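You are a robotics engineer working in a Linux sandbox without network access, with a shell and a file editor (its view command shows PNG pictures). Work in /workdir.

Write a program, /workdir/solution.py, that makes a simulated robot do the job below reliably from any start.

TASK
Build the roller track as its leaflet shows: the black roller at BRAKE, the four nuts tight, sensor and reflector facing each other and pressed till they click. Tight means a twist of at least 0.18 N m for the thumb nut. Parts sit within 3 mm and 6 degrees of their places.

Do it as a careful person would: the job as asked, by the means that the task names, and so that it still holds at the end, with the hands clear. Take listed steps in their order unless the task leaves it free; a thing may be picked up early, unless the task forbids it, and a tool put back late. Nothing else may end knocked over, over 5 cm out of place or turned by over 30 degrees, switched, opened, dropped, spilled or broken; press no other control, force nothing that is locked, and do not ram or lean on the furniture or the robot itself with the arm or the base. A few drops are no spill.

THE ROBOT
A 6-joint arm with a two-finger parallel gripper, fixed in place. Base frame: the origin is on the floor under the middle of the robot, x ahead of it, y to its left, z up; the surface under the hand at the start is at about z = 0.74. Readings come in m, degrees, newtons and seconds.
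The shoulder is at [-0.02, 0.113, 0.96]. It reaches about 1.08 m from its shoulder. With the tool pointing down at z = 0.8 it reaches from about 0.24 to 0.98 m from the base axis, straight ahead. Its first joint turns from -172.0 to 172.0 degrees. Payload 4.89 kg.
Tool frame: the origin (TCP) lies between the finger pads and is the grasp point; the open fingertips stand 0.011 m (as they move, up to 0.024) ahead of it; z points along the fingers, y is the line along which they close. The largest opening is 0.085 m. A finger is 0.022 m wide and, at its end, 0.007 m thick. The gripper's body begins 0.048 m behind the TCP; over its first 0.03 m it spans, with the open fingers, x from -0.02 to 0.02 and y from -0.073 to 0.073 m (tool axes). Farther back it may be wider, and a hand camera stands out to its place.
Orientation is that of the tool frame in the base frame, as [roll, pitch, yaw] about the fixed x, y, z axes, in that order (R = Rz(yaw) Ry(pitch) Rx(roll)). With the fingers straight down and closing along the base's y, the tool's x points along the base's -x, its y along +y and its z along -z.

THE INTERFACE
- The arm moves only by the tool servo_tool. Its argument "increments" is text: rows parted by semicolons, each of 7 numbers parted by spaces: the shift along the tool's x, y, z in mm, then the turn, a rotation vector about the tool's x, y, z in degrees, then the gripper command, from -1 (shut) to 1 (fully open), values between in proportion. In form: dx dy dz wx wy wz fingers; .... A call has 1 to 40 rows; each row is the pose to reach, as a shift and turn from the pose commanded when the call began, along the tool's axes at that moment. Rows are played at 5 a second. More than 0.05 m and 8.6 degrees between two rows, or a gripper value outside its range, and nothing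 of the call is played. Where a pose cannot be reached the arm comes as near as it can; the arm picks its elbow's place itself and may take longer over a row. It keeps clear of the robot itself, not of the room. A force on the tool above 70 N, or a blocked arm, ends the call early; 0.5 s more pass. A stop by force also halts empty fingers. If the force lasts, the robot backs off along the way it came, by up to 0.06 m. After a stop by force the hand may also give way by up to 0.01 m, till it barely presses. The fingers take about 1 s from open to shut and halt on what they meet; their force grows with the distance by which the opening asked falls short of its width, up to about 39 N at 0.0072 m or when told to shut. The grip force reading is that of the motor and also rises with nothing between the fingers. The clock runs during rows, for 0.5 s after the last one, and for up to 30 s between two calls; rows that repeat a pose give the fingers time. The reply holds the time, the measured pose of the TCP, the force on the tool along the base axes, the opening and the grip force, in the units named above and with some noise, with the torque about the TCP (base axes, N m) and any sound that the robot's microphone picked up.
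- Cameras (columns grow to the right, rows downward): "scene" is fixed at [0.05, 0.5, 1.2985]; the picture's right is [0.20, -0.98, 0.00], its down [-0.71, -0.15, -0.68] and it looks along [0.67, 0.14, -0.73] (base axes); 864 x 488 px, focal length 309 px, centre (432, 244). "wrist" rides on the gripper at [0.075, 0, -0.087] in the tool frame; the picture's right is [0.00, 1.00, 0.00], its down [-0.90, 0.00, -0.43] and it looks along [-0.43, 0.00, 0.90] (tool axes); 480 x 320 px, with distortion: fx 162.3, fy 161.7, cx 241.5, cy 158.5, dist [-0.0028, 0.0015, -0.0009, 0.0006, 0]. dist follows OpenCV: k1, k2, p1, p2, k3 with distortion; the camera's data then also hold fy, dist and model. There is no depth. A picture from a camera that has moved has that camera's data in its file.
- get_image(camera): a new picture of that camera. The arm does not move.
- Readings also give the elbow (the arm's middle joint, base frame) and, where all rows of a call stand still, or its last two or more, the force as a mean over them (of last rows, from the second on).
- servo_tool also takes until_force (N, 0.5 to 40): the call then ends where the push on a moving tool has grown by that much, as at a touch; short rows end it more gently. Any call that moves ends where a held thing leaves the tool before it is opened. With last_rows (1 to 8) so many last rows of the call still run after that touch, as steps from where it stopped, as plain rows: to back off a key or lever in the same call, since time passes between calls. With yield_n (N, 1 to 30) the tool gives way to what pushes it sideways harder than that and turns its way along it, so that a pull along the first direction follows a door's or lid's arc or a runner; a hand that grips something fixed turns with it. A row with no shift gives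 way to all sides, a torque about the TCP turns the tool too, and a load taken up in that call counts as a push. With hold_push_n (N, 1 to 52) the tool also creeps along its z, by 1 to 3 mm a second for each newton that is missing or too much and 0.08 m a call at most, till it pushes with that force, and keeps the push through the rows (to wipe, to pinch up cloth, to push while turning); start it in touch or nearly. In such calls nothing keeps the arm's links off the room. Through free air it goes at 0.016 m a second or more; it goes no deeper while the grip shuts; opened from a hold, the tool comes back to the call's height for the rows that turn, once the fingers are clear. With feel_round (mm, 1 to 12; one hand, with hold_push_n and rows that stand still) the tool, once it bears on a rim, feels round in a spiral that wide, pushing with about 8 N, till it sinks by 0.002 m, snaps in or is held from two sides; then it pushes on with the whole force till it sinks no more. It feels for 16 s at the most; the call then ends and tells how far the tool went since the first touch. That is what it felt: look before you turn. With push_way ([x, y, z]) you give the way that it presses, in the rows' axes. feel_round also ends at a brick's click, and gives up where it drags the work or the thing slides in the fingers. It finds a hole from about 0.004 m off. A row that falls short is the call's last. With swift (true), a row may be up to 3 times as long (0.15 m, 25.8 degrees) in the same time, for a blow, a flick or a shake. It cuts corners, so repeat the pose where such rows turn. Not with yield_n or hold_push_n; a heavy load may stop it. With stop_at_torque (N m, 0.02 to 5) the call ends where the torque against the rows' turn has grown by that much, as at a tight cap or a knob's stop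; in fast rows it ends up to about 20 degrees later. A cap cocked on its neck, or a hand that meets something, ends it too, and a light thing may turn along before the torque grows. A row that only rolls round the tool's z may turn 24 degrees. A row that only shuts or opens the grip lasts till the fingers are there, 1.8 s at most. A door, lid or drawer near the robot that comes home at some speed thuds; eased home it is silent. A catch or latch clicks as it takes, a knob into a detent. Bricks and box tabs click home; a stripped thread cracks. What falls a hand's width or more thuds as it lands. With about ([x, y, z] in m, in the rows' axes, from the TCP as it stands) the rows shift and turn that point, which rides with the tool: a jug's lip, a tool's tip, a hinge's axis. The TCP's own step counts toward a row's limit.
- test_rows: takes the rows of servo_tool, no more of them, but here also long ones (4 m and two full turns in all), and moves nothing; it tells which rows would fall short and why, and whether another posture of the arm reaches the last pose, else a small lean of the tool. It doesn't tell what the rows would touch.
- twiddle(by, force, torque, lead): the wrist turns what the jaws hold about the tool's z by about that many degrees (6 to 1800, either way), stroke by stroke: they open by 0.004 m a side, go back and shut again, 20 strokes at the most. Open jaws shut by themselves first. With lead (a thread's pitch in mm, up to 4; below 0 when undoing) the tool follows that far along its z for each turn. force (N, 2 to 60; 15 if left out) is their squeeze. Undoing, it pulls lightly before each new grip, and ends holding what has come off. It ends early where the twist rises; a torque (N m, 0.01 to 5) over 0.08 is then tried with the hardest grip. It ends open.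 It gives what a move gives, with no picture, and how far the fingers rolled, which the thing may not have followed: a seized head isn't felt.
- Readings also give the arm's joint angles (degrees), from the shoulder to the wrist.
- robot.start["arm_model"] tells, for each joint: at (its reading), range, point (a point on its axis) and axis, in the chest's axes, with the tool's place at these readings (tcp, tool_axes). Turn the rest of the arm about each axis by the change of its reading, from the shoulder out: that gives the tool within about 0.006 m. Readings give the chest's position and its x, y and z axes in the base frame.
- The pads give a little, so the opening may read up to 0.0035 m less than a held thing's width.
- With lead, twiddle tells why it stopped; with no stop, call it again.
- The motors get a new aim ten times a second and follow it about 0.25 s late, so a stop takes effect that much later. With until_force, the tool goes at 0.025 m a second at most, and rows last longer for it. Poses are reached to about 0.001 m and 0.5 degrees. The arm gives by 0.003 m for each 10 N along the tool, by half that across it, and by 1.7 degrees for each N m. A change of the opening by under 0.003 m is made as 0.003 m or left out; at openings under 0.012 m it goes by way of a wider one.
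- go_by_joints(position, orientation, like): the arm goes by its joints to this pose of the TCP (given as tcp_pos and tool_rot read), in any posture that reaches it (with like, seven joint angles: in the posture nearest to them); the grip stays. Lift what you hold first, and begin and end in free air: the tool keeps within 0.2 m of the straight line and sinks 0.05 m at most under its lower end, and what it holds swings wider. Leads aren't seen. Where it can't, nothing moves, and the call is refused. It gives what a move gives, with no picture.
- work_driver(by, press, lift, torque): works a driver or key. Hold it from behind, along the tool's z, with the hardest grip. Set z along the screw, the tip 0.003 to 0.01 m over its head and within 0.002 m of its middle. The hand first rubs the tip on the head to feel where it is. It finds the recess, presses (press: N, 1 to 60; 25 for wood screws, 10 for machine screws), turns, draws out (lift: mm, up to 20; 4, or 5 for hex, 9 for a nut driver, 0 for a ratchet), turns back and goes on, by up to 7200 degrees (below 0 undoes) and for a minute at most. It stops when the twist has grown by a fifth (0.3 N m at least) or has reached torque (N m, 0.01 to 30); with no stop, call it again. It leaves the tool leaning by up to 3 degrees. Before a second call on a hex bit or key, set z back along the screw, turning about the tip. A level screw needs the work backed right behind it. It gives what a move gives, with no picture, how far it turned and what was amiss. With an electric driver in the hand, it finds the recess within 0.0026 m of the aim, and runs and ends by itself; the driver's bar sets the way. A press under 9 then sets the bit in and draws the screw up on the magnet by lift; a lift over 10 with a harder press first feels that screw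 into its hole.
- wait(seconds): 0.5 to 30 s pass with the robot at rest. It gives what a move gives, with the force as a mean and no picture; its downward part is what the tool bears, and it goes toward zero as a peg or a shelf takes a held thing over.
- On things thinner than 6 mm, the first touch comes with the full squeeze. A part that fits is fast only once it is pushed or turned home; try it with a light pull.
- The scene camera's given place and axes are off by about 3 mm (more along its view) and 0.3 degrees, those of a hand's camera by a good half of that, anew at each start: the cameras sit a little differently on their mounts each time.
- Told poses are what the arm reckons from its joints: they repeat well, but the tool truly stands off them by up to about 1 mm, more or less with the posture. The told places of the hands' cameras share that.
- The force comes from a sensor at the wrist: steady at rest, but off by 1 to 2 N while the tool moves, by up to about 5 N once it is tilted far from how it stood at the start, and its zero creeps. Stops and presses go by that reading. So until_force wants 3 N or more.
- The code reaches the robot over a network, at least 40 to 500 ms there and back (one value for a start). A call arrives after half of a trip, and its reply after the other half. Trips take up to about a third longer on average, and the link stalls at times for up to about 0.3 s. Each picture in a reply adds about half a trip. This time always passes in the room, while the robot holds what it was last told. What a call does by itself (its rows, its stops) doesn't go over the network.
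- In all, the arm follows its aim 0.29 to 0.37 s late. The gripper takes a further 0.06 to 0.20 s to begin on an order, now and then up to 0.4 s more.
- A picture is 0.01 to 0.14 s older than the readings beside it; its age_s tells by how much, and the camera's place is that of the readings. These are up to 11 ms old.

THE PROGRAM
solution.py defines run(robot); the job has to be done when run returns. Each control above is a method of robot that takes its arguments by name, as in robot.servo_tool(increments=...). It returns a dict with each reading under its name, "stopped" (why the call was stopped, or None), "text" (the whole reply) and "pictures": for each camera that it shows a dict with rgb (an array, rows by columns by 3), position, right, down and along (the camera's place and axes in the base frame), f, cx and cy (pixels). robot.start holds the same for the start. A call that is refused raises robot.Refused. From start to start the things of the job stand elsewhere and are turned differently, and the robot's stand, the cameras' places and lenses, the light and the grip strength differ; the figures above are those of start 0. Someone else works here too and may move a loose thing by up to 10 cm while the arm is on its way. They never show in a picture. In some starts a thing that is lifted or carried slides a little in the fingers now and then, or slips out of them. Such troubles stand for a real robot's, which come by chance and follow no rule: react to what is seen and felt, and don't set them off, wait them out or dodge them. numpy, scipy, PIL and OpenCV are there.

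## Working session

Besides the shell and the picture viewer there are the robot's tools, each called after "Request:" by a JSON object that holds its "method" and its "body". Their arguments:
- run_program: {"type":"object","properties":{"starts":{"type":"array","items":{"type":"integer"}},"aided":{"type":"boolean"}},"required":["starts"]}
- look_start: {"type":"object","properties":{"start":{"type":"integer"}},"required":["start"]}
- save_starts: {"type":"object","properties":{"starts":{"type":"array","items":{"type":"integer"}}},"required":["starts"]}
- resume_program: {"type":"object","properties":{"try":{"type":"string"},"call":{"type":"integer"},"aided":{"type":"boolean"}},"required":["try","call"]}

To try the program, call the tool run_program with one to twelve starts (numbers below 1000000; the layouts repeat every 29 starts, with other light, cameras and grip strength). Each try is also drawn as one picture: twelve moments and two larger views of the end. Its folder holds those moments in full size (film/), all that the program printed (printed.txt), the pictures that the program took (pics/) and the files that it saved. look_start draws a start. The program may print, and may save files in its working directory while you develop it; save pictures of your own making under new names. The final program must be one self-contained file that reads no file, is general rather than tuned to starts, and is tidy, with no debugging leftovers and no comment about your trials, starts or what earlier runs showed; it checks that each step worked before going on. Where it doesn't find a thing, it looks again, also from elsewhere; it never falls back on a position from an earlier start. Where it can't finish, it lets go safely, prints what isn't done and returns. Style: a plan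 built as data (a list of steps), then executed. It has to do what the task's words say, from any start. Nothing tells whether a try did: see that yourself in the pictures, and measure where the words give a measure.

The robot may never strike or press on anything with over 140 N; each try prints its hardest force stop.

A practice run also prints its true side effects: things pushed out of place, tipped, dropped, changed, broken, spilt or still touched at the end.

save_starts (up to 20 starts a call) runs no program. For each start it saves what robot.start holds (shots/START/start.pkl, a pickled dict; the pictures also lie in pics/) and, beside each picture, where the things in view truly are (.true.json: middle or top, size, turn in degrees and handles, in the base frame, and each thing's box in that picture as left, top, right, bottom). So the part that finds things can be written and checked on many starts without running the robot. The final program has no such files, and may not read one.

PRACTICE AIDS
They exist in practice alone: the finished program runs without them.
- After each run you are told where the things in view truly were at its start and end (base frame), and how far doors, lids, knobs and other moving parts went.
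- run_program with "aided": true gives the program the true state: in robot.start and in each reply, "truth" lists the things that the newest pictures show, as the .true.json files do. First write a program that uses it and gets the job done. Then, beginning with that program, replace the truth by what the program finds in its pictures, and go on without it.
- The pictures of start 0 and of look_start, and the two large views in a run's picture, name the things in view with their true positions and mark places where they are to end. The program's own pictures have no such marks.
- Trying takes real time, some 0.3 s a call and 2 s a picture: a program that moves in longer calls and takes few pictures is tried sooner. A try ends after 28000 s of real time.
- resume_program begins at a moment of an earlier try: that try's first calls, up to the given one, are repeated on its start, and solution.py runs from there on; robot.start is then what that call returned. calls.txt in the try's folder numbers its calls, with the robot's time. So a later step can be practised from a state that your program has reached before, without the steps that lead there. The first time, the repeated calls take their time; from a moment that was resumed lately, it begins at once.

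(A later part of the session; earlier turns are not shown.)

```bash
cd /workdir; cat src/d_arm.py src/e_bench.py src/z_debug.py
```

```text
# ---------------------------------------------------------------------------------------------
# Moving
# ---------------------------------------------------------------------------------------------

class Arm:
    """Moves the tool along straight lines, within the range of the elbow and the wrist."""

    WRIST, OFFSET, LINK = 242, 134, 100     # TCP to wrist centre, and on to the forearm's end
    STRETCH, ROLL = 812, 168
    TWIST = 0.27                            # N m; a nut counts as tight from 0.18 on

    def __init__(self, robot):
        self.robot, start = robot, robot.start
        self.shoulder = 1000 * np.add(start["chest position"], start["arm_model"]["point"][0])
        self.opening, self.snapped = 85.0, False
        self.note(start)

    def note(self, reply):
        self.reply, self.width = reply, 1000 * reply["grip_width"]
        self.pose = Pose(1000 * np.array(reply["tcp_pos"]),
                         Rotation.from_euler("xyz", reply["tool_rot"], degrees=True).as_matrix())
        self.snapped |= "snap" in reply["text"] or "click" in reply["text"]
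        return reply["stopped"]

    def wrist(self, p, z):
        """For a TCP and its z: the first wrist joint's two ends, and the second one's axis."""
        centre = p - self.WRIST * z
        out = centre - self.shoulder
        side = turn(Z, heading(out) - np.degrees(np.arcsin(min(self.OFFSET / np.hypot(*out[:2]), 1)))) @ Y
        axis = unit(np.cross(z, side))
        return centre - self.LINK * axis - np.outer((self.OFFSET, 0), side), axis

    def posture(self, pose):
        """How far the arm is stretched, and the last joint's angle."""
        x, z = pose.R[:, 0], pose.R[:, 2]
        ends, axis = self.wrist(pose.p, z)
        return np.linalg.norm(ends[0] - self.shoulder), np.degrees(np.arctan2(np.cross(x, axis) @ z, -axis @ x))

    def reaches(self, *poses):
        return all(220 < stretch < self.STRETCH and abs(roll) < self.ROLL for stretch, roll in map(self.posture, poses))

    def drawn_in(self, pose):
        """The pose, brought toward the shoulder as far as it takes to reach it."""
        excess = max(self.posture(pose)[0] - self.STRETCH, 0)
        return pose + 1.08 * excess * unit((self.shoulder - pose.p) * (1, 1, 0))

    def path(self, start, goal, step):
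        """The poses of the rows. The last joint turns evenly, so it never passes its limits."""
        rolls = self.posture(start)[1], self.posture(goal)[1]

        def between(t):
            p, z = start.p + t * (goal.p - start.p), unit(start.R[:, 2] + t * (goal.R[:, 2] - start.R[:, 2]))
            x = turn(z, rolls[0] + t * (rolls[1] - rolls[0])) @ -self.wrist(p, z)[1]
            return self.drawn_in(Pose(p, np.c_[x, np.cross(z, x), z]))

        rows = 1
        while True:
            poses = [between(k / rows) for k in range(1, rows)] + [goal]
            steps = np.array([(a.inv * b).six for a, b in zip([start] + poses, poses)])
            worst = np.max(np.linalg.norm(steps.reshape(-1, 2, 3), axis=2) / (step, 7.5))
            if worst <= 1:
                return poses
            rows = max(rows + 1, int(rows * worst))

    def play(self, poses, **options):
        """Plays the poses as rows; tells why they were stopped, or None."""
        for i in range(0, len(poses), 40):
            rows = [[*(self.pose.inv * pose).six, self.opening / 42.5 - 1] for pose in poses[i:i + 40]]
            text = "; ".join(" ".join(f"{value:.3f}" for value in row) for row in rows)
            if self.note(self.robot.servo_tool(increments=text, **options)):
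                break
        return self.reply["stopped"]

    def through(self, *goals, step=35, **options):
        poses = []
        for start, goal in zip((self.pose,) + goals, goals):
            poses += self.path(start, goal, step)
        return self.play(poses + poses[-1:], **options)

    def move(self, *goals, **options):
        """A move on which nothing is to be met."""
        if self.through(*goals, **options):
            raise Trouble(self.reply["stopped"])
        if np.linalg.norm(self.pose.p - goals[-1].p) > 15:
            raise Trouble("the arm didn't get where it was sent")

    def touch(self, goal, force=6, step=2):
        """Goes slowly toward the goal till the tool meets something; tells whether it did.
        The force reading wavers, so a touch has to come twice."""
        return all(self.through(goal, step=step, until_force=force) for _ in range(2))

    def fingers(self, opening):
        self.opening = float(np.clip(opening, 0, 85))
        self.play([self.pose])

    def feel_round(self):
        """Spirals round under a light push downward, till the held part sinks in."""
        self.play([self.pose] * 5, hold_push_n=12, feel_round=3, push_way=(-self.pose.R[2]).tolist())

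    def twiddle(self, degrees):
        """Screws the nut between the fingers down; tells why it stopped, or None."""
        stopped = self.note(self.robot.twiddle(by=degrees, force=15, torque=self.TWIST, lead=1))
        self.opening = self.width
        return stopped


# ---------------------------------------------------------------------------------------------
# What stands where
# ---------------------------------------------------------------------------------------------

class Bench:
    """The frame, the parts on and round it, and the part in the hand, as last seen."""

    def __init__(self, arm):
        self.arm, self.mount, self.table = arm, Pose(), TABLE_HEIGHT
        self.camera = arm.pose.inv * View(arm.robot.start["pictures"]["wrist"]).told
        self.frame = None
        self.front = None       # the frame's first pose, with its y pointing away from the robot
        self.loose, self.fixtures = [], []
        self.mounted = {}       # seat: pose in the frame's axes
        self.held = None        # its pose is in the tool's axes
        self.grasp = None       # how it was meant to be held

    def picture(self):
        view = View(self.arm.robot.get_image(camera="wrist")["pictures"]["wrist"], self.mount)
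        view.tool = view.told * self.camera.inv
        view.mask_hand(view.tool, self.arm.width, 7 if self.front is None else 3)
        return view

    def facing(self, target, azimuth, distance, tilt=0):
        """The tool's pose that has the target in the middle of the picture."""
        R = down(azimuth) @ turn(Y, tilt)
        return Pose(target - R @ self.camera(distance * Z), R)

    def toward_robot(self):
        return heading(-self.front.R[:, 1])

    def on_frame(self, but=None):
        return [Thing(seat.kind, self.frame * pose) for seat, pose in self.mounted.items() if seat is not but]

    def in_hand(self, view):
        return [Thing(self.held.kind, view.tool * self.held.pose)] if self.held else []

    def cradle_under(self, thing):
        return [other for other in self.fixtures
                if other.kind is CRADLE and np.linalg.norm(other.pose.p - thing.pose.p) < 25]

    def obstacles(self, but=None):
        left_out = [but, *self.cradle_under(but)] if but else []
        things = [Thing(TRACK, self.frame)] + self.on_frame() + self.loose + self.fixtures
        return [thing for thing in things if thing not in left_out]

    def clearance(self, tool, opening, obstacles):
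        """How near the hand and the wrist come to the table or to an obstacle."""
        points = tool(hand_points(round(opening)))
        joint = self.arm.wrist(tool.p, tool.R[:, 2])[0]
        least = min(points[:, 2].min() - self.table + 1.5, joint[:, 2].min() - self.table - 65)
        for thing in obstacles:
            shape = thing.kind.shape
            least = min(least, shape.distance(thing.pose.inv(points)), shape.distance(thing.pose.inv(joint)) - 65)
        return least

    def measure_frame(self, view):
        """Follows the frame, which can slide; tells whether it was found."""
        close_fitting = [Thing(seat.kind, pose) for seat, pose in self.mounted.items() if seat.kind not in ROLLERS]
        others = [thing for thing in self.on_frame() if thing.kind in ROLLERS] + self.in_hand(view)
        guesses = [self.frame * Pose((x, y, 0)) for x, y in product((0, -4, 4), repeat=2)]
        pose, agreement = best_fit(view, TRACK, guesses, (5, 5, 0.1, 0.02, 0.02, 0.5), 0.7,
                                   others=others, attached=close_fitting)
        if agreement > 0.52:
            self.frame = Pose([*pose.p[:2], self.table], turn(Z, heading(pose.R[:, 0])))
        self.agreement = agreement  #D
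        return agreement > 0.52

    def shows(self, view, seat, place):
        """Whether the picture has the seat's part at this place in the frame's axes."""
        kind, place = seat.kind, self.frame * place
        others = [Thing(TRACK, self.frame)] + self.on_frame(but=seat)
        pose, agreement, _ = fit([view], kind.shape, place, (2, 2, 2, 1, 1, 1), self.frame.R, others=others)
        off = np.abs((place.inv * pose).six)
        log("  shows", round(agreement, 2), round(colour_share(view, kind, pose), 2), fmt((place.inv * pose).six))  #D
        return agreement > 0.5 and colour_share(view, kind, pose) > 0.5 and np.all(off < (3, 3, 2.5, 4, 4, 4))

    def measure_held(self, view):
        """Measures how the part sits in the fingers, where it can slide and tip."""
        kind, pads = self.held.kind, Pose(15 * Z)
        slips = sorted(product(range(-25, 26, 5), (0, -9, 9, -18, 18) if kind.play[4] else (0,)),
                       key=lambda slip: abs(slip[0]) + abs(slip[1]) / 2)
        guesses = [view.tool * Pose(pads.p + x * X, turn(Y, tip)) * pads.inv * self.grasp.tool.inv for x, tip in slips]
        pose, agreement = best_fit(view, kind, guesses, kind.play, kind.clarity, axes=view.tool.R)
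        self.held.pose = view.tool.inv * pose
        self.share = colour_share(view, kind, pose)  #D
        return agreement

    def follow(self, thing, view, covering, whole):
        """Measures a loose part anew, or forgets it if it is gone. A distant view counts for less."""
        kind, distance = thing.kind, np.linalg.norm(thing.pose.p - view.eye.p)
        others = covering + [other for other in self.loose
                             if other is not thing and np.linalg.norm(other.pose.p - thing.pose.p) < 90]
        size = np.ptp(kind.shape.corners[0], axis=0)
        slides = sorted(range(-36, 37, 6), key=abs)
        guesses = [thing.pose * Pose(s * (size == size.max())) for s in slides if abs(s) < 0.13 * size.max()]
        pose, agreement = best_fit(view, kind, guesses, freedom(view, kind, thing.pose), 0.9, others)
        near = distance < 220 or distance / whole < 1.3 * thing.seen_from
        if colour_share(view, kind, pose, others) < 0.25 or (near and agreement < 0.45):
            self.loose.remove(thing)
        elif near:
            thing.pose, thing.seen_from, thing.score = pose, distance / whole, agreement

    def observe(self):
        """Takes a picture and brings what is known of the loose parts up to date."""
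        view = self.picture()
        covering = [Thing(TRACK, self.frame)] + self.on_frame() + self.in_hand(view)
        hidden = view.cover([thing.pose(c) for thing in covering for c in thing.kind.shape.corners], 2)
        for thing in list(self.loose):
            whole = visible(view, view.free & ~hidden, thing.kind, thing.pose)
            if whole > 0.5 and angle(thing.pose.p - view.eye.p, -Z) < 55:
                self.follow(thing, view, covering, whole)
        for thing in self.loose:
            hidden |= view.outline(thing.kind.shape, thing.pose, 2)
        for kind in KINDS:
            self.loose += [thing for thing in detect(view, kind, self.table, hidden) if self.plausible(thing)]
        return view

    def plausible(self, thing):
        """Whether a find lies at arm's length, before the leaflet, and where nothing else does."""
        x, y, _ = self.front.inv(thing.pose.p)
        return (np.hypot(*(thing.pose.p - self.arm.shoulder)[:2]) < 1150 and y < (130 if abs(x) < 215 else 260)
                and all(np.linalg.norm(thing.pose.p - other.pose.p) > 14 for other in self.loose))




# ---- debug ----
import time, pickle, traceback, functools
np.set_printoptions(precision=2, suppress=True, linewidth=200)
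LOG = open("log.txt", "a", buffering=1)
DBG = dict(calls=0, view=None, depth=0)
def log(*a): print(*a, file=LOG)
def fmt(v): return "[" + " ".join(f"{x:.2f}" for x in np.ravel(v)) + "]"
class Spy:
    def __init__(s, r): s.r = r; s.start = r.start; s.Refused = r.Refused
    def __getattr__(s, n):
        def call(**k):
            DBG["calls"] += 1
            d = getattr(s.r, n)(**k)
            if n != "get_image":
                b = DBG["b"].bench; F = b.frame or Pose()
                extra = [l for l in d["text"].split("\n") if l.split(":")[0] not in ("clock", "tcp_pos", "tool_rot", "force", "ft_torque", "grip_width", "grasp_force", "joint angles", "elbow", "chest position", "chest axes", "mean force") and not l.startswith("joints allow")]
                log(f"   #{DBG['calls']} t{d['clock']:.0f} {n[:5]}", {a: v for a, v in k.items() if a != "increments"} or "", k.get("increments", "").count(";") + 1, "p", fmt(F.inv(1000 * np.array(d["tcp_pos"]))), "F", np.round(F.R.T @ d["force"], 1), "w", round(1000 * d["grip_width"], 1), "|".join(extra).replace("the force on the tool changed by as much as was asked; the commanded pose now lies on the row's line, as far along as the tool got","touch"))
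                DBG["t"] = d["clock"]
            else: DBG["truth"] = d.get("truth"); DBG["pic"] = d["pictures"]["wrist"]
            return d
        return call
def flush_view():
    v = DBG["view"]
    if v is None: return
    DBG["view"] = None; b = DBG["b"].bench
    th = ([Thing(TRACK, b.frame)] + b.on_frame() if b.frame else []) + b.loose + b.in_hand(v)
    pickle.dump(dict(pic=v.pic, truth=v.truth, mount=b.mount.six, table=b.table, tool=v.tool.six, width=v.width, held=b.held is not None, things=[(t.kind.name, t.pose.six) for t in th]), open(f"v{v.n:03d}.pkl", "wb"))
def wrapm(cls, name, after=None, before=None):
    f = getattr(cls, name)
    @functools.wraps(f)
    def g(self, *a, **k):
        if before: before(self, *a, **k)
        t = time.process_time(); r = f(self, *a, **k); DBG["dt"] = time.process_time() - t
        if after: after(self, r, *a, **k)
        return r
    setattr(cls, name, g)
def _pic(b, v): v.n = DBG["calls"]; v.width = b.arm.width; v.pic = DBG['pic']; v.truth = DBG['truth']; DBG["view"] = v; log(f"   #{v.n} picture")
wrapm(Bench, "picture", _pic, lambda b: flush_view())
wrapm(Arm, "play", None, lambda *a, **k: flush_view())
wrapm(Arm, "through", lambda s, r, *g, **k: log("        err", fmt((g[-1].inv * s.pose).six)))
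wrapm(Bench, "measure_frame", lambda b, r, v: log("  frame", round(b.agreement, 2), fmt(b.frame.six[[0, 1, 5]])))
wrapm(Bench, "measure_held", lambda b, r, v: log("  held", round(r, 2), round(b.share, 2), fmt(np.r_[b.held.pose.p - DBG["h"].p, Pose(R=b.held.pose.R @ DBG["h"].R.T).six[3:]])), lambda b, v: DBG.update(h=b.grasp.tool.inv))
def _obs(b, v):
    desc = lambda t: f"{t.kind.name}{np.round(b.front.inv(t.pose.p)).astype(int)}{t.score:.2f}{tuple(float(x) for x in getattr(t, 'dbg', ()))}"
    log(f"  observe {DBG['dt']:.1f}s", len(b.loose), "new:", *[desc(t) for t in b.loose if t not in DBG["l"]], "gone:", *[desc(t) for t in DBG["l"] if t not in b.loose])
wrapm(Bench, "observe", _obs, lambda b: DBG.update(l=list(b.loose)))
wrapm(Builder, "calibrate", lambda s, r: log(" mount", fmt(s.bench.mount.six), "table", round(s.bench.table, 2), fmt(s.bench.frame.six)))
wrapm(Builder, "route", lambda s, r, thing, *a: log(f" route {DBG['dt']:.1f}s", thing.kind.name, np.round(s.bench.front.inv(thing.pose.p)), r and [(round(angle((p * g.tool).R[:, 2], -Z)), round(s.arm.posture(p * g.tool)[1]), g.cost) for p, g in r]))
for _n in ("mount", "take", "insert", "put_down", "study", "survey", "draw_frame_near", "stations", "look_anew", "check", "recover", "tighten", "press", "find_frame"):
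    wrapm(Builder, _n, None, lambda s, *a, _n=_n, **k: log(" " + _n, *[x.kind.name for x in a if isinstance(x, Seat)]))
wrapm(Builder, "__init__", lambda s, r, robot: DBG.update(b=s))
_att = attitudes
def attitudes(*a):
    r = _att(*a); log("  attitudes", [(round(t.score), np.round(t.pose.R[2]).astype(int).tolist()) for t in r[:4]]); return r
_ti = Trouble.__init__
def _tinit(s, *a): _ti(s, *a); log("!! TROUBLE", *a)
Trouble.__init__ = _tinit
ONLY = None
if ONLY:
    _plan = plan
    def plan(): return [s for s in _plan() if len(s) < 3 or any(o in s[0] for o in ONLY)]
_run = run
def run(robot):
    try: _run(Spy(robot))
    except Exception: log(traceback.format_exc()); print(traceback.format_exc()[-600:])
    flush_view(); log("END", DBG.get("t"), DBG["calls"], time.process_time())
```

```bash
cd /workdir; cat src/c_see.py; cat dev/lg.py dev/ov.py dev/build.py; ls; ls runs 2>/dev/null | tail -20
```

```text
# ---------------------------------------------------------------------------------------------
# Seeing
# ---------------------------------------------------------------------------------------------

MOUNT_SPREAD = (0.35, 0.35, 0.7, 0.035, 0.035, 0.035)
TABLE_COLOUR = np.array([170, 154, 125], np.float32)
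GAMMA = 1.7     # blur makes bright things look larger, unless pixels are raised to this power


def colour_masks(rgb):
    """Sorts the pixels by colour, with the table top as the measure of cast and brightness."""
    logs = np.log(rgb + 8)
    warm, yellowish = logs[..., 0] - logs[..., 1], logs[..., 1] - logs[..., 2]
    tan = (warm > 0) & (warm < 0.25) & (yellowish > 0.12) & (yellowish < 0.36) & (rgb[..., 0] > 70)
    table = np.median(rgb[tan], 0) if tan.mean() > 0.02 else TABLE_COLOUR
    even = rgb * (TABLE_COLOUR / table).astype(np.float32)
    hue, saturation, value = cv2.split(cv2.cvtColor(even, cv2.COLOR_RGB2HSV))
    bare = (hue > 24) & (hue < 56) & (saturation > 0.16) & (saturation < 0.42) & (value > 55)
    around = [cv2.blur(cv2.blur(v, (41, 41)), (41, 41)) for v in (value * bare, bare.astype(np.float32))]
    light = value / ((around[0] + 0.5) / (around[1] + 0.5 / TABLE_COLOUR[0]))
    vivid = value * saturation > 25
    neutral = (saturation < 0.15) | ((hue > 150) & (hue < 280) & (saturation < 0.36))
    return {"table": bare,
            "blue": vivid & (hue > 200) & (hue < 240) & (saturation > 0.42),
            "red": vivid & ((hue > 340) | (hue < 13)) & (saturation > 0.3),
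            "orange": vivid & (hue >= 13) & (hue < 31) & (saturation > 0.42),
            "yellow": vivid & (hue > 33) & (hue < 60) & (saturation > np.interp(light, (0.5, 0.9, 1), (0.66, 0.46, 0.34))),
            "white": (saturation < 0.17) & (light > 1.08),
            "dark": ~vivid & ((light < 0.36) | (neutral & (light < 0.8))),
            "grey": neutral}


class View:
    """A picture with its camera. told is the camera's pose as the robot gives it."""

    def __init__(self, picture, mount=Pose()):
        axes = np.array([picture["right"], picture["down"], picture["along"]]).T
        self.told = Pose(1000 * np.array(picture["position"]), Rotation.from_matrix(axes).as_matrix())
        self.eye = self.told * mount
        self.focal = np.array([picture["f"], picture.get("fy", picture["f"])], float)
        self.centre = np.array([picture["cx"], picture["cy"]], float)
        self.dist = np.array(picture.get("dist", np.zeros(5)), float)
        self.rgb = cv2.GaussianBlur(picture["rgb"].astype(np.float32), (0, 0), 0.6)
        self.light = cv2.GaussianBlur((picture["rgb"].astype(np.float32) / 255) ** GAMMA, (0, 0), 0.6)
        self.colours = colour_masks(self.rgb)
        self.free = np.zeros(self.rgb.shape[:2], bool)
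        self.free[3:-3, 3:-3] = True

    def project(self, points):
        q = (points - self.eye.p) @ self.eye.R
        x, y = (np.clip(q[..., i] / np.maximum(q[..., 2], 1e-3), -4, 4) for i in (0, 1))
        r = x * x + y * y
        k1, k2, p1, p2, k3 = self.dist
        m = 1 + r * (k1 + r * (k2 + r * k3))
        bent = [x * m + 2 * p1 * x * y + p2 * (r + 2 * x * x), y * m + p1 * (r + 2 * y * y) + 2 * p2 * x * y]
        return np.stack(bent, -1) * self.focal + self.centre

    def ground(self, pixels, height):
        """Where the rays through these pixels come down to this height."""
        flat = (np.asarray(pixels, float) - self.centre) / self.focal
        rays = np.c_[flat, np.ones(len(flat))] @ self.eye.R.T
        return self.eye.p + rays * ((height - self.eye.p[2]) / np.minimum(rays[:, 2:], -1e-3))

    def at(self, mask, points):
        """The mask's values where the points appear; nought outside the picture."""
        pixels = np.rint(self.project(points)).astype(int)
        inside = np.all((pixels >= 0) & (pixels < mask.shape[::-1]), -1)
        pixels[~inside] = 0
        return mask[pixels[..., 1], pixels[..., 0]] * inside

    def cover(self, hulls, grow=0):
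        """The pixels covered by the convex hulls of these sets of points."""
        mask = np.zeros(self.free.shape, np.uint8)
        for points in hulls:
            if np.any((points - self.eye.p) @ self.eye.R[:, 2] > 5):
                cv2.fillConvexPoly(mask, cv2.convexHull(np.rint(16 * self.project(points)).astype(np.int32)), 1, shift=4)
        return (cv2.dilate(mask, np.ones((2 * grow + 1,) * 2)) if grow else mask) > 0

    def outline(self, shape, pose, grow=0):
        return self.cover([pose(corners) for corners in shape.corners], grow)

    def mask_hand(self, tool, opening, grow):
        """Leaves the gripper out of the picture's free part."""
        boxes = [np.array(list(product(*box))) for box in hand_boxes(opening)[:7]]
        boxes[6] = np.array(list(product((-20, 20), (-30, 30), (-80, -50))))
        for knuckle, side in ((2, -1), (5, 1)):
            foot = [(15, side * y, -72) for y in (0, 66)]
            boxes[knuckle] = np.vstack([boxes[knuckle], foot])
            boxes[knuckle][-2, 1] = side * min(opening / 2, 10)
        self.free &= ~self.cover([tool(box) for box in boxes], grow)


def match_edges(view, shape, pose, reach, others):
    """For the model's visible edge points: the image's normals, how far along them the nearest
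    edge lies, and how clear it is."""
    eye = pose.inv(view.eye.p)
    points, along = shape.edges(eye)
    keep = view.at(view.free, pose(points))
    points, along = points[keep], along[keep]
    keep = ~shape.hides(eye, points)
    points, along = pose(points[keep]), along[keep] @ pose.R.T
    for other, place in others:
        keep = ~other.hides(place.inv(view.eye.p), place.inv(points), 1.5)
        points, along = points[keep], along[keep]
    pixels = view.project(points)
    tangents = unit(view.project(points + 0.5 * along) - pixels)
    normals = tangents[:, ::-1] * [1, -1]
    pairs = cKDTree(pixels).query_pairs(2.6, output_type="ndarray")
    gaps = pixels[pairs[:, 0]] - pixels[pairs[:, 1]]
    crowded = pairs[np.abs(np.einsum("nkc,nc->nk", normals[pairs], gaps)).max(1) > 0.9]
    keep = ~np.isin(np.arange(len(points)), crowded)
    if not keep.any():
        return None
    points, pixels, tangents, normals = points[keep], pixels[keep], tangents[keep], normals[keep]
    steps = np.arange(-reach - 1, reach + 1.1, 0.5)
    lines = pixels[:, None] + steps[:, None] * normals[:, None]
    profile = 0
    for k in (-1, 0, 1):
        spots = (lines + k * tangents[:, None]).astype(np.float32)
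        profile = profile + cv2.remap(view.light, spots, None, cv2.INTER_CUBIC, borderMode=cv2.BORDER_REPLICATE) / 3
    profile *= 255 / GAMMA / (profile.mean(1, keepdims=True) + 0.004) ** (1 - 1 / GAMMA)
    slope = np.linalg.norm(profile[:, 2:] - profile[:, :-2], axis=2)
    before, here, after, steps = slope[:, :-2], slope[:, 1:-1], slope[:, 2:], steps[2:-2]
    merit = ((here >= before) & (here > after)) * np.sqrt(here) * np.exp(-(steps / reach) ** 2)
    best = np.arange(len(points)), merit.argmax(1)
    bend = np.minimum(before[best] - 2 * here[best] + after[best], -1e-6)
    offsets = steps[best[1]] + np.clip(0.25 * (before[best] - after[best]) / bend, -0.5, 0.5)
    return points, normals, offsets, np.clip((here[best] - 3) / 14, 0, 1) * (merit[best] > 0)


def fit(views, shape, pose, spread, axes=np.eye(3), reaches=(4, 3, 2, 2, 1.5), others=(), attached=(), mount=None):
    """Moves the pose, along the given axes and as freely as spread allows, till the model's edges
    lie on those seen. Attached things move with it; others only hide. With mount, the camera's
    error of mounting is fitted as well. Returns the pose, the share of the edges that agree
    (rare directions count more), and the mount."""
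    spread = np.r_[spread, np.zeros(6) if mount is None else MOUNT_SPREAD]
    stiffness, total, agreement = 1 / np.maximum(spread, 1e-5) ** 2, np.zeros(12), 0.0
    for reach in reaches:
        normal, pull, shares = np.diag(stiffness), -stiffness * total, []
        group = [(shape, pose)] + [(thing.kind.shape, pose * thing.pose) for thing in attached]
        hiding = group + [(thing.kind.shape, thing.pose) for thing in others]
        for view in views:
            found = [match_edges(view, *member, reach, [h for h in hiding if h is not member]) for member in group]
            if not any(found):
                continue
            points, normals, offsets, clear = map(np.concatenate, zip(*filter(None, found)))
            q = view.eye.inv(points)
            lateral = normals * view.focal / q[:, 2:]
            g = np.c_[lateral, -np.sum(lateral * q[:, :2], 1) / q[:, 2]]
            world = g @ view.eye.R.T
            jacobian = np.c_[world @ axes, np.radians(np.cross(points - pose.p, world)) @ axes,
                             -g, -np.radians(np.cross(q, g))]
            weights = clear / (1 + (offsets / max(0.45, 0.35 * reach)) ** 2)
            normal += jacobian.T @ (jacobian * weights[:, None])
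            pull += jacobian.T @ (weights * offsets)
            rarity = np.sum(normals @ np.linalg.inv(normals.T @ normals + 3 * np.eye(2)) * normals, 1)
            shares.append(rarity @ ((np.abs(offsets) < 0.7) & (clear > 0.1)) / rarity.sum())
        if not shares:
            return pose, 0.0, mount
        step = np.linalg.solve(normal, pull)
        total += step
        pose, agreement = pose.moved(step[:6], axes), np.mean(shares)
        if mount is not None:
            mount = mount * Pose.of(step[6:])
            for view in views:
                view.eye = view.told * mount
    return pose, agreement, mount


def best_fit(view, kind, guesses, spread, enough, others=(), **how):
    """Fits from one guess after the other, till one agrees well enough in edges and colour.
    The later the guess, the better it has to be."""
    best, bar = None, -1
    for i, guess in enumerate(guesses):
        pose, agreement, _ = fit([view], kind.shape, guess, spread, others=others, **how)
        if kind.colour:
            agreement *= min(1, 0.4 + colour_share(view, kind, pose, others))
        if agreement - 0.003 * i > bar:
            best, bar = (pose, agreement), agreement - 0.003 * i + 0.04
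        if best[1] > enough:
            break
    return best


def visible(view, usable, kind, pose):
    """The share of a part's edges that lies in usable pixels."""
    return view.at(usable, pose(kind.shape.edges(pose.inv(view.eye.p))[0])).mean()


def freedom(view, kind, pose):
    """How a loose part may be off. Right over a roller it shows whether it lies in its cradle or on the table."""
    eye = pose.inv(view.eye.p)
    return (30, 30, 3, 0, 0, 20) if kind in ROLLERS and abs(eye[0]) < 25 and eye[2] < 220 else ON_TABLE


def colour_share(view, kind, pose, others=()):
    """How much of the visible outline of the part's body has the part's colour."""
    body, *window = [pose(corners) for corners in kind.shape.corners[:2 if kind.faces else 1]]
    inside = view.cover([body]) & view.free & ~view.cover(window)
    for other in others:
        inside &= ~view.outline(other.kind.shape, other.pose)
    return (inside & view.colours[kind.colour]).sum() / max(inside.sum(), 15)


def evidence(view, kind, pose):
    """How well arrow, socket, window and seam show where this pose puts them, in pixels."""
    def pixels(points, normals):
        eye = pose.inv(view.eye.p)
        facing = np.maximum(np.sum(unit(eye - points) * normals, 1) - 0.25, 0)
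        shown = view.at(view.free, pose(points)) & ~kind.shape.hides(eye, points)
        return shown * facing * view.focal.prod() / np.sum((eye - points) ** 2, 1)

    red = np.array([view.at(view.rgb[..., 0], pose(SEAM[:, :3] + z * Z)) for z in (-3, -0.6, 0.6, 3)]) + 5
    total = pixels(SEAM[:, :3], SEAM[:, 3:]) @ np.clip(12 * (1 - red[1:3].min(0) / red[::3].min(0)), -1, 1)
    for points, normal, tints in kind.faces:
        weights = pixels(points, normal)
        if weights.any():
            shifts = np.array(list(product((-1, 0, 1), repeat=3)))
            seen = view.at(view.light[..., 0] - view.light[..., 2], pose(points + shifts[shifts @ normal == 0, None]))
            seen = seen / max(np.percentile(seen[:, weights > 0], 80), 0.012)
            total -= (16 if normal[2] else 3) * np.min(np.minimum((seen - tints) ** 2, 0.6) @ weights)
    return total


def attitudes(views, thing, table):
    """The two likeliest ways in which a block could lie on its footprint."""
    lying = abs(thing.pose.R[2, 2]) < 0.5
    yaw = heading(thing.pose.R[:, 2 if lying else 0])
    found = []
    for rest in thing.kind.rests:
        if (abs(rest.R[2, 2]) < 0.5) == lying:
            for swing in range(0, 360, 180 if lying else 30):
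                R = turn(Z, yaw + swing - heading(rest.R[:, 2 if lying else 0]))
                pose = Pose([*thing.pose.p[:2], table], R) * rest
                pose, agreement, _ = fit(views, thing.kind.shape, pose, (9, 9, 1, 2, 2, 9), reaches=(4, 3, 2, 2, 1.5))
                score = sum(evidence(view, thing.kind, pose) for view in views) + 60 * agreement
                found.append(Thing(thing.kind, pose, score - 25 * (rest.R[2, 2] < -0.5)))
    found.sort(key=lambda thing: -thing.score)
    return found[0], next(other for other in found if np.linalg.norm((other.pose.inv * found[0].pose).six[3:]) > 45)


def match_blob(view, kind, rest, blob, usable):
    """The pose, lying as rest does, whose outline best covers a blob, and how well it does."""
    rows, columns = np.nonzero(blob)
    spots = view.ground(np.c_[columns, rows], rest.p[2])
    middle = np.r_[spots[:, :2].mean(0), 0]
    pad = 10 + int(0.3 * max(np.ptp(rows), np.ptp(columns)))
    top, left = max(rows.min() - pad, 0), max(columns.min() - pad, 0)
    window = np.s_[top:rows.max() + pad, left:columns.max() + pad]
    seen, counted = blob[window], usable[window]

    def placed(v):
        return Pose(middle + [v[0], v[1], 0], turn(Z, v[2])) * rest

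    def misfit(v):
        mask, pose = np.zeros(seen.shape, np.uint8), placed(v)
        window_shows = kind.faces and pose.inv(view.eye.p)[1] > 0
        for corners, shade in zip(kind.shape.corners, (1, 0) if window_shows else (1,)):
            pixels = view.project(pose(corners)) - (left, top)
            cv2.fillConvexPoly(mask, cv2.convexHull(np.rint(16 * pixels).astype(np.int32)), shade, shift=4)
        mask = (mask > 0) & counted
        return -(mask & seen).sum() / (mask | seen).sum()

    longest = heading(np.linalg.svd(spots[:, :2] - middle[:2], full_matrices=False)[2][0])
    start = min(([0, 0, longest + a] for a in range(0, 360 if kind.faces else 180, 15)), key=misfit)
    simplex = start + np.vstack([np.zeros(3), np.diag([5, 5, 5])])
    best = minimize(misfit, start, method="Nelder-Mead", options={"initial_simplex": simplex, "maxfev": 60})
    return placed(best.x), -best.fun


def detect(view, kind, table, hidden):
    """The parts of this kind that lie on the table, outside the hidden pixels."""
    usable = view.free & ~hidden
    mask = (view.colours[kind.colour] & usable).astype(np.uint8)
    if kind.colour == "dark":
        mask = cv2.morphologyEx(mask, cv2.MORPH_OPEN, np.ones((3, 3)))
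    mask = cv2.morphologyEx(mask, cv2.MORPH_CLOSE, np.ones((3, 3)))
    blobs, labels, stats, middles = cv2.connectedComponentsWithStats(mask)
    size = np.sort(np.ptp(kind.shape.corners[0], axis=0))
    things = []
    for i in range(1, blobs):
        sight = view.ground(middles[i:i + 1], table + 15)[0] - view.eye.p
        area = stats[i, 4] * (sight @ view.eye.R[:, 2]) ** 3 / np.linalg.norm(sight) / view.focal.prod()
        if stats[i, 4] < 20 or angle(sight, -Z) > 62 or not 0.35 * size[0] * size[1] < area < 2.2 * size[1] * size[2]:
            continue
        blob = labels == i
        near, far = (cv2.dilate(blob.astype(np.uint8), np.ones((k, k))) > 0 for k in (7, 17))
        if view.colours["table"][far & ~near & usable].sum() < 0.2 * (far & ~near & usable).sum():
            continue
        best = None
        for rest in kind.rests:
            pose, overlap = match_blob(view, kind, rest + table * Z, blob, usable)
            if overlap < 0.4:
                continue
            pose, agreement, _ = fit([view], kind.shape, pose, freedom(view, kind, pose))
            whole = max(visible(view, usable, kind, pose), 0.1)
            thing = Thing(kind, pose, (overlap + 2 * agreement) / 3 * whole ** 0.5, np.linalg.norm(sight) / whole)
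            thing.dbg = (round(overlap, 2), round(agreement, 2), round(whole, 2))  #D
            if best is None or thing.score > best.score:
                best = thing
        if best is not None and best.score > 0.55:
            things.append(best)
    return things


def frame_guess(view, table):
    """Where grey bars round two windows of bare table show, or None. The ends aren't told apart."""
    cell = 5
    middle = view.ground([view.centre], table)[0]
    grid = np.stack(np.meshgrid(*[np.arange(-950, 950, cell)] * 2, [0]), -1)[:, :, 0] + middle + 35 * Z
    plan = (view.at(view.colours["grey"] & view.free, grid).astype(np.float32)
            - view.at(view.colours["table"] & view.free, grid))
    u, v = np.meshgrid(*[np.arange(-230, 231, cell)] * 2)
    best, found = 0.8, None
    for yaw in range(0, 180, 3):
        x, y = np.abs(np.tensordot(turn(Z, -yaw)[:2, :2], [u, v], 1))
        bars = (x < 180) & (y < 68) & ((y > 52) | (x < 11) | (x > 155))
        bare = ((x > 25) & (x < 135) & (y < 35)) | ((x < 180) & (y > 85) & (y < 110))
        scores = cv2.matchTemplate(plan, (bars / bars.sum() - bare / bare.sum()).astype(np.float32), cv2.TM_CCORR)
        row, column = np.unravel_index(scores.argmax(), scores.shape)
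        if scores.max() > best:
            best, found = scores.max(), Pose(grid[row + len(u) // 2, column + len(u) // 2] - 35 * Z, turn(Z, yaw))
    frame_guess.best = best  #D
    return found


import sys,re,glob
# lg.py run  from to (call numbers) | T before after (around troubles) 
r=sys.argv[1]; r=sorted(glob.glob('/workdir/runs/'+(r if '_' in r else '*_start'+r)))[-1]
L=[l.rstrip() for l in open(r+'/log.txt') if not l.startswith('        err') or '-e' in sys.argv]
def short(l):
    l=l.replace("{'until_force': ","{uf").replace('servo','s').replace('the commanded pose is now the measured one','').replace('stopped in row','stop').replace('  ',' ')
    return re.sub(r'(\.\d)\d',r'\1',l)[:330] if l.lstrip().startswith('#') else l[:330]
if sys.argv[2]=='T':
    b,a=int(sys.argv[3]),int(sys.argv[4]); T=[i for i,l in enumerate(L) if l.startswith('!!')][:int(sys.argv[5]) if len(sys.argv)>5 and sys.argv[5][0]!='-' else 99]
    idx=sorted({j for i in T for j in range(max(0,i-b),min(len(L),i+a+1))})
    for k,j in enumerate(idx):
        if k and idx[k-1]!=j-1: print('...')
        print(short(L[j]))
else:
    n=0
    for l in L:
        m=re.match(r'\s+#(\d+)',l)
        if m: n=int(m.group(1))
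        if int(sys.argv[2])<=n<=int(sys.argv[3]): print(short(l))
from lib import *
# ov.py scale cols run:n[c|r][@x0,y0,x1,y1] ...
sc=float(sys.argv[1]); ims=[]; run=None; crop=None
for a in sys.argv[3:]:
    if '@' in a: a,c=a.split('@'); crop=[int(int(x)*sc) for x in c.split(',')] if c else None
    if ':' in a: run,a=a.split(':')
    v=rv(run,int(a.rstrip('cr')))
    im=overlay(v,sc,[] if a[-1] in 'rc' else None,classes(v) if a[-1]=='c' else None)
    if crop: im=im[crop[1]:crop[3],crop[0]:crop[2]].copy()
    cv2.putText(im,f'{run}:{a}',(3,14),0,.5,(255,0,255),1); ims.append(im)
sheet(ims,int(sys.argv[2]))
import glob,sys
final=len(sys.argv)>1 and sys.argv[1]=='final'
s=''.join(open(f).read() for f in sorted(glob.glob('/workdir/src/[a-y]_*.py')))
if final: s=''.join(l for l in s.splitlines(True) if not l.rstrip().endswith('#D'))
else:
    s+=open('/workdir/src/z_debug.py').read()
    if len(sys.argv)>1: s=s.replace('ONLY = None','ONLY = '+repr(sys.argv[1:]))
compile(s,'solution.py','exec'); open('/workdir/solution.py','w').write(s); print(len(s.splitlines()),'lines')
dev
pics
runs
shots
solution.py
src
start0
012_start8
012_start9
013_start6
013_start7
013_start8
014_start10
014_start11
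014_start8
015_start12
015_start13
015_start14
015_start15
015_start16
015_start17
016_start18
016_start19
016_start20
016_start21
016_start22
016_start23
```

```bash
cd /workdir/dev; python3 lg.py 016_start23 149 185 | cut -c1-260; rm -f c.png; python3 ov.py 1.6 2 016_start23:160 016_start23:164 016_start23:172r 016_start23:151
```

```text
  #149 picture
 frame 0.81 [440.89 528.24 -45.87]
 shows 0.97 0.98 [0.58 2.29 -1.03 -0.06 -0.00 -0.11]
== put on guide rail 1
 mount guide rail
 route 0.1s guide rail [ 37. -139.  8.] [(0, 89, 0), (0, 90, 0)]
 take
  #150 t308 s 20 p [21.0 -138.2 97.0] F [ 0.5 -0.2 0.3] w 26.5
  #151 picture
 observe 0.1s 9 new: gone:
  #152 t310 s 4 p [21.3 -136.8 72.0] F [0.6 0.1 0.4] w 26.5
  #153 t313 s {uf6} 10 p [20.7 -137.1 39.8] F [ 0. -1.  3.8] w 26.5
  #154 t314 s {uf6} 8 p [20.6 -136.6 39.8] F [ 0.6 -0.7 2.4] w 26.5 stop 3: touch
  #155 t316 s {uf6} 8 p [20.3 -136.7 39.8] F [0.4 0.3 2.2] w 26.9 stop 4: touch
!! TROUBLE the fingers met something at the guide rail
 recover
  #156 t317 s 1 p [20.3 -136.7 39.8] F [0.8 0.4 1.6] w 26.9
  #157 t318 s 1 p [20.3 -136.7 39.8] F [ 0.3 -0.1 0.5] w 32.8
  #158 t321 s 9 p [20.2 -136.9 109.3] F [ 0.1 -0.1 0.2] w 32.8
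  #159 t326 s 19 p [34.0 -201.8 211.4] F [ 0.1 0.4 -0.3] w 85.3
  #160 picture
 observe 0.5s 9 new: guide rail[ 109 -117  8]0.90(0.7, 1.0, 1.0) gone: guide rail[ 37 -138  8]1.00(0.87, 1.0, 1.0)
  #161 t329 s 8 p [-0.8 -67.5 255.6] F [0.8 0. 0.4] w 85.3
  #162 picture
 frame 0.96 [441.24 528.02 -45.83]
 mount guide rail
 route 0.1s guide rail [ 109. -117.  8.] [(0, 81, 0), (0, 90, 0)]
 take
  #163 t335 s 19 p [92.7 -116.6 97.2] F [0.1 0.3 0.3] w 26.5
  #164 picture
 observe 0.5s 9 new: gone:
  #165 t337 s 4 p [92.2 -115.6 71.3] F [0.6 0.4 0.2] w 26.5
  #166 t340 s {uf6} 10 p [92.3 -115.7 44.6] F [ 0.1 -0.8 0.7] w 26.5 stop 10: touch
  #167 t341 s {uf6} 3 p [92.4 -115.2 43.4] F [ 0.3 -1.1 0.5] w 26.5 stop 3: touch
!! TROUBLE the fingers met something at the guide rail
 recover
  #168 t342 s 1 p [92.4 -115.2 43.4] F [ 0.3 -1.1 0.3] w 26.5
  #169 t344 s 1 p [92.3 -116.2 44.0] F [-0.5 -4.1 2. ] w 31.9
  #170 t346 s 9 p [92.6 -115.5 113.7] F [-0.1 -0.1 0. ] w 32.3
  #171 t351 s 18 p [94.6 -182.6 210.5] F [ 0.1 0.4 -0.3] w 85.3
  #172 picture
 observe 0.2s 9 new: gone:
  #173 t354 s 8 p [-0.7 -67.0 255.3] F [ 0.4 -0.1 0.1] w 85.3
  #174 picture
 frame 0.93 [441.30 527.94 -45.85]
 mount guide rail
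 route 0.1s guide rail [ 109. -116.  8.] [(0, 81, 0), (0, 90, 0)]
 take
  #175 t360 s 19 p [92.7 -116.1 97.1] F [-0.  0.3 0.4] w 25.6
  #176 picture
 observe 0.4s 9 new: gone:
  #177 t363 s 4 p [92.4 -115.4 71.8] F [0.5 0.4 0.5] w 25.6
  #178 t366 s {uf6} 10 p [92.0 -116.1 41.5] F [ 0.1 -0.1 0.3] w 25.6 stop 10: touch
  #179 t367 s {uf6} 2 p [92.1 -115.7 41.5] F [ 0. -0.3 0.4] w 25.6 stop 2: touch
!! TROUBLE the fingers met something at the guide rail
 recover
  #180 t368 s 1 p [92.1 -115.7 41.6] F [ 0. -0.3 0.4] w 25.6
  #181 t369 s 1 p [91.9 -116.5 41.8] F [-0.1 -3.8 1.6] w 31.3
  #182 t372 s 9 p [91.7 -116.6 111.5] F [-0.1 -0.4 0. ] w 31.5
  #183 t376 s 18 p [94.5 -183.2 211.3] F [-0.  0.4 0.4] w 85.3
  #184 picture
 observe 0.2s 9 new: gone:
  #185 t379 s 8 p [0.2 -67.8 254.8] F [ 0.5 -0.3 0.3] w 85.3
```

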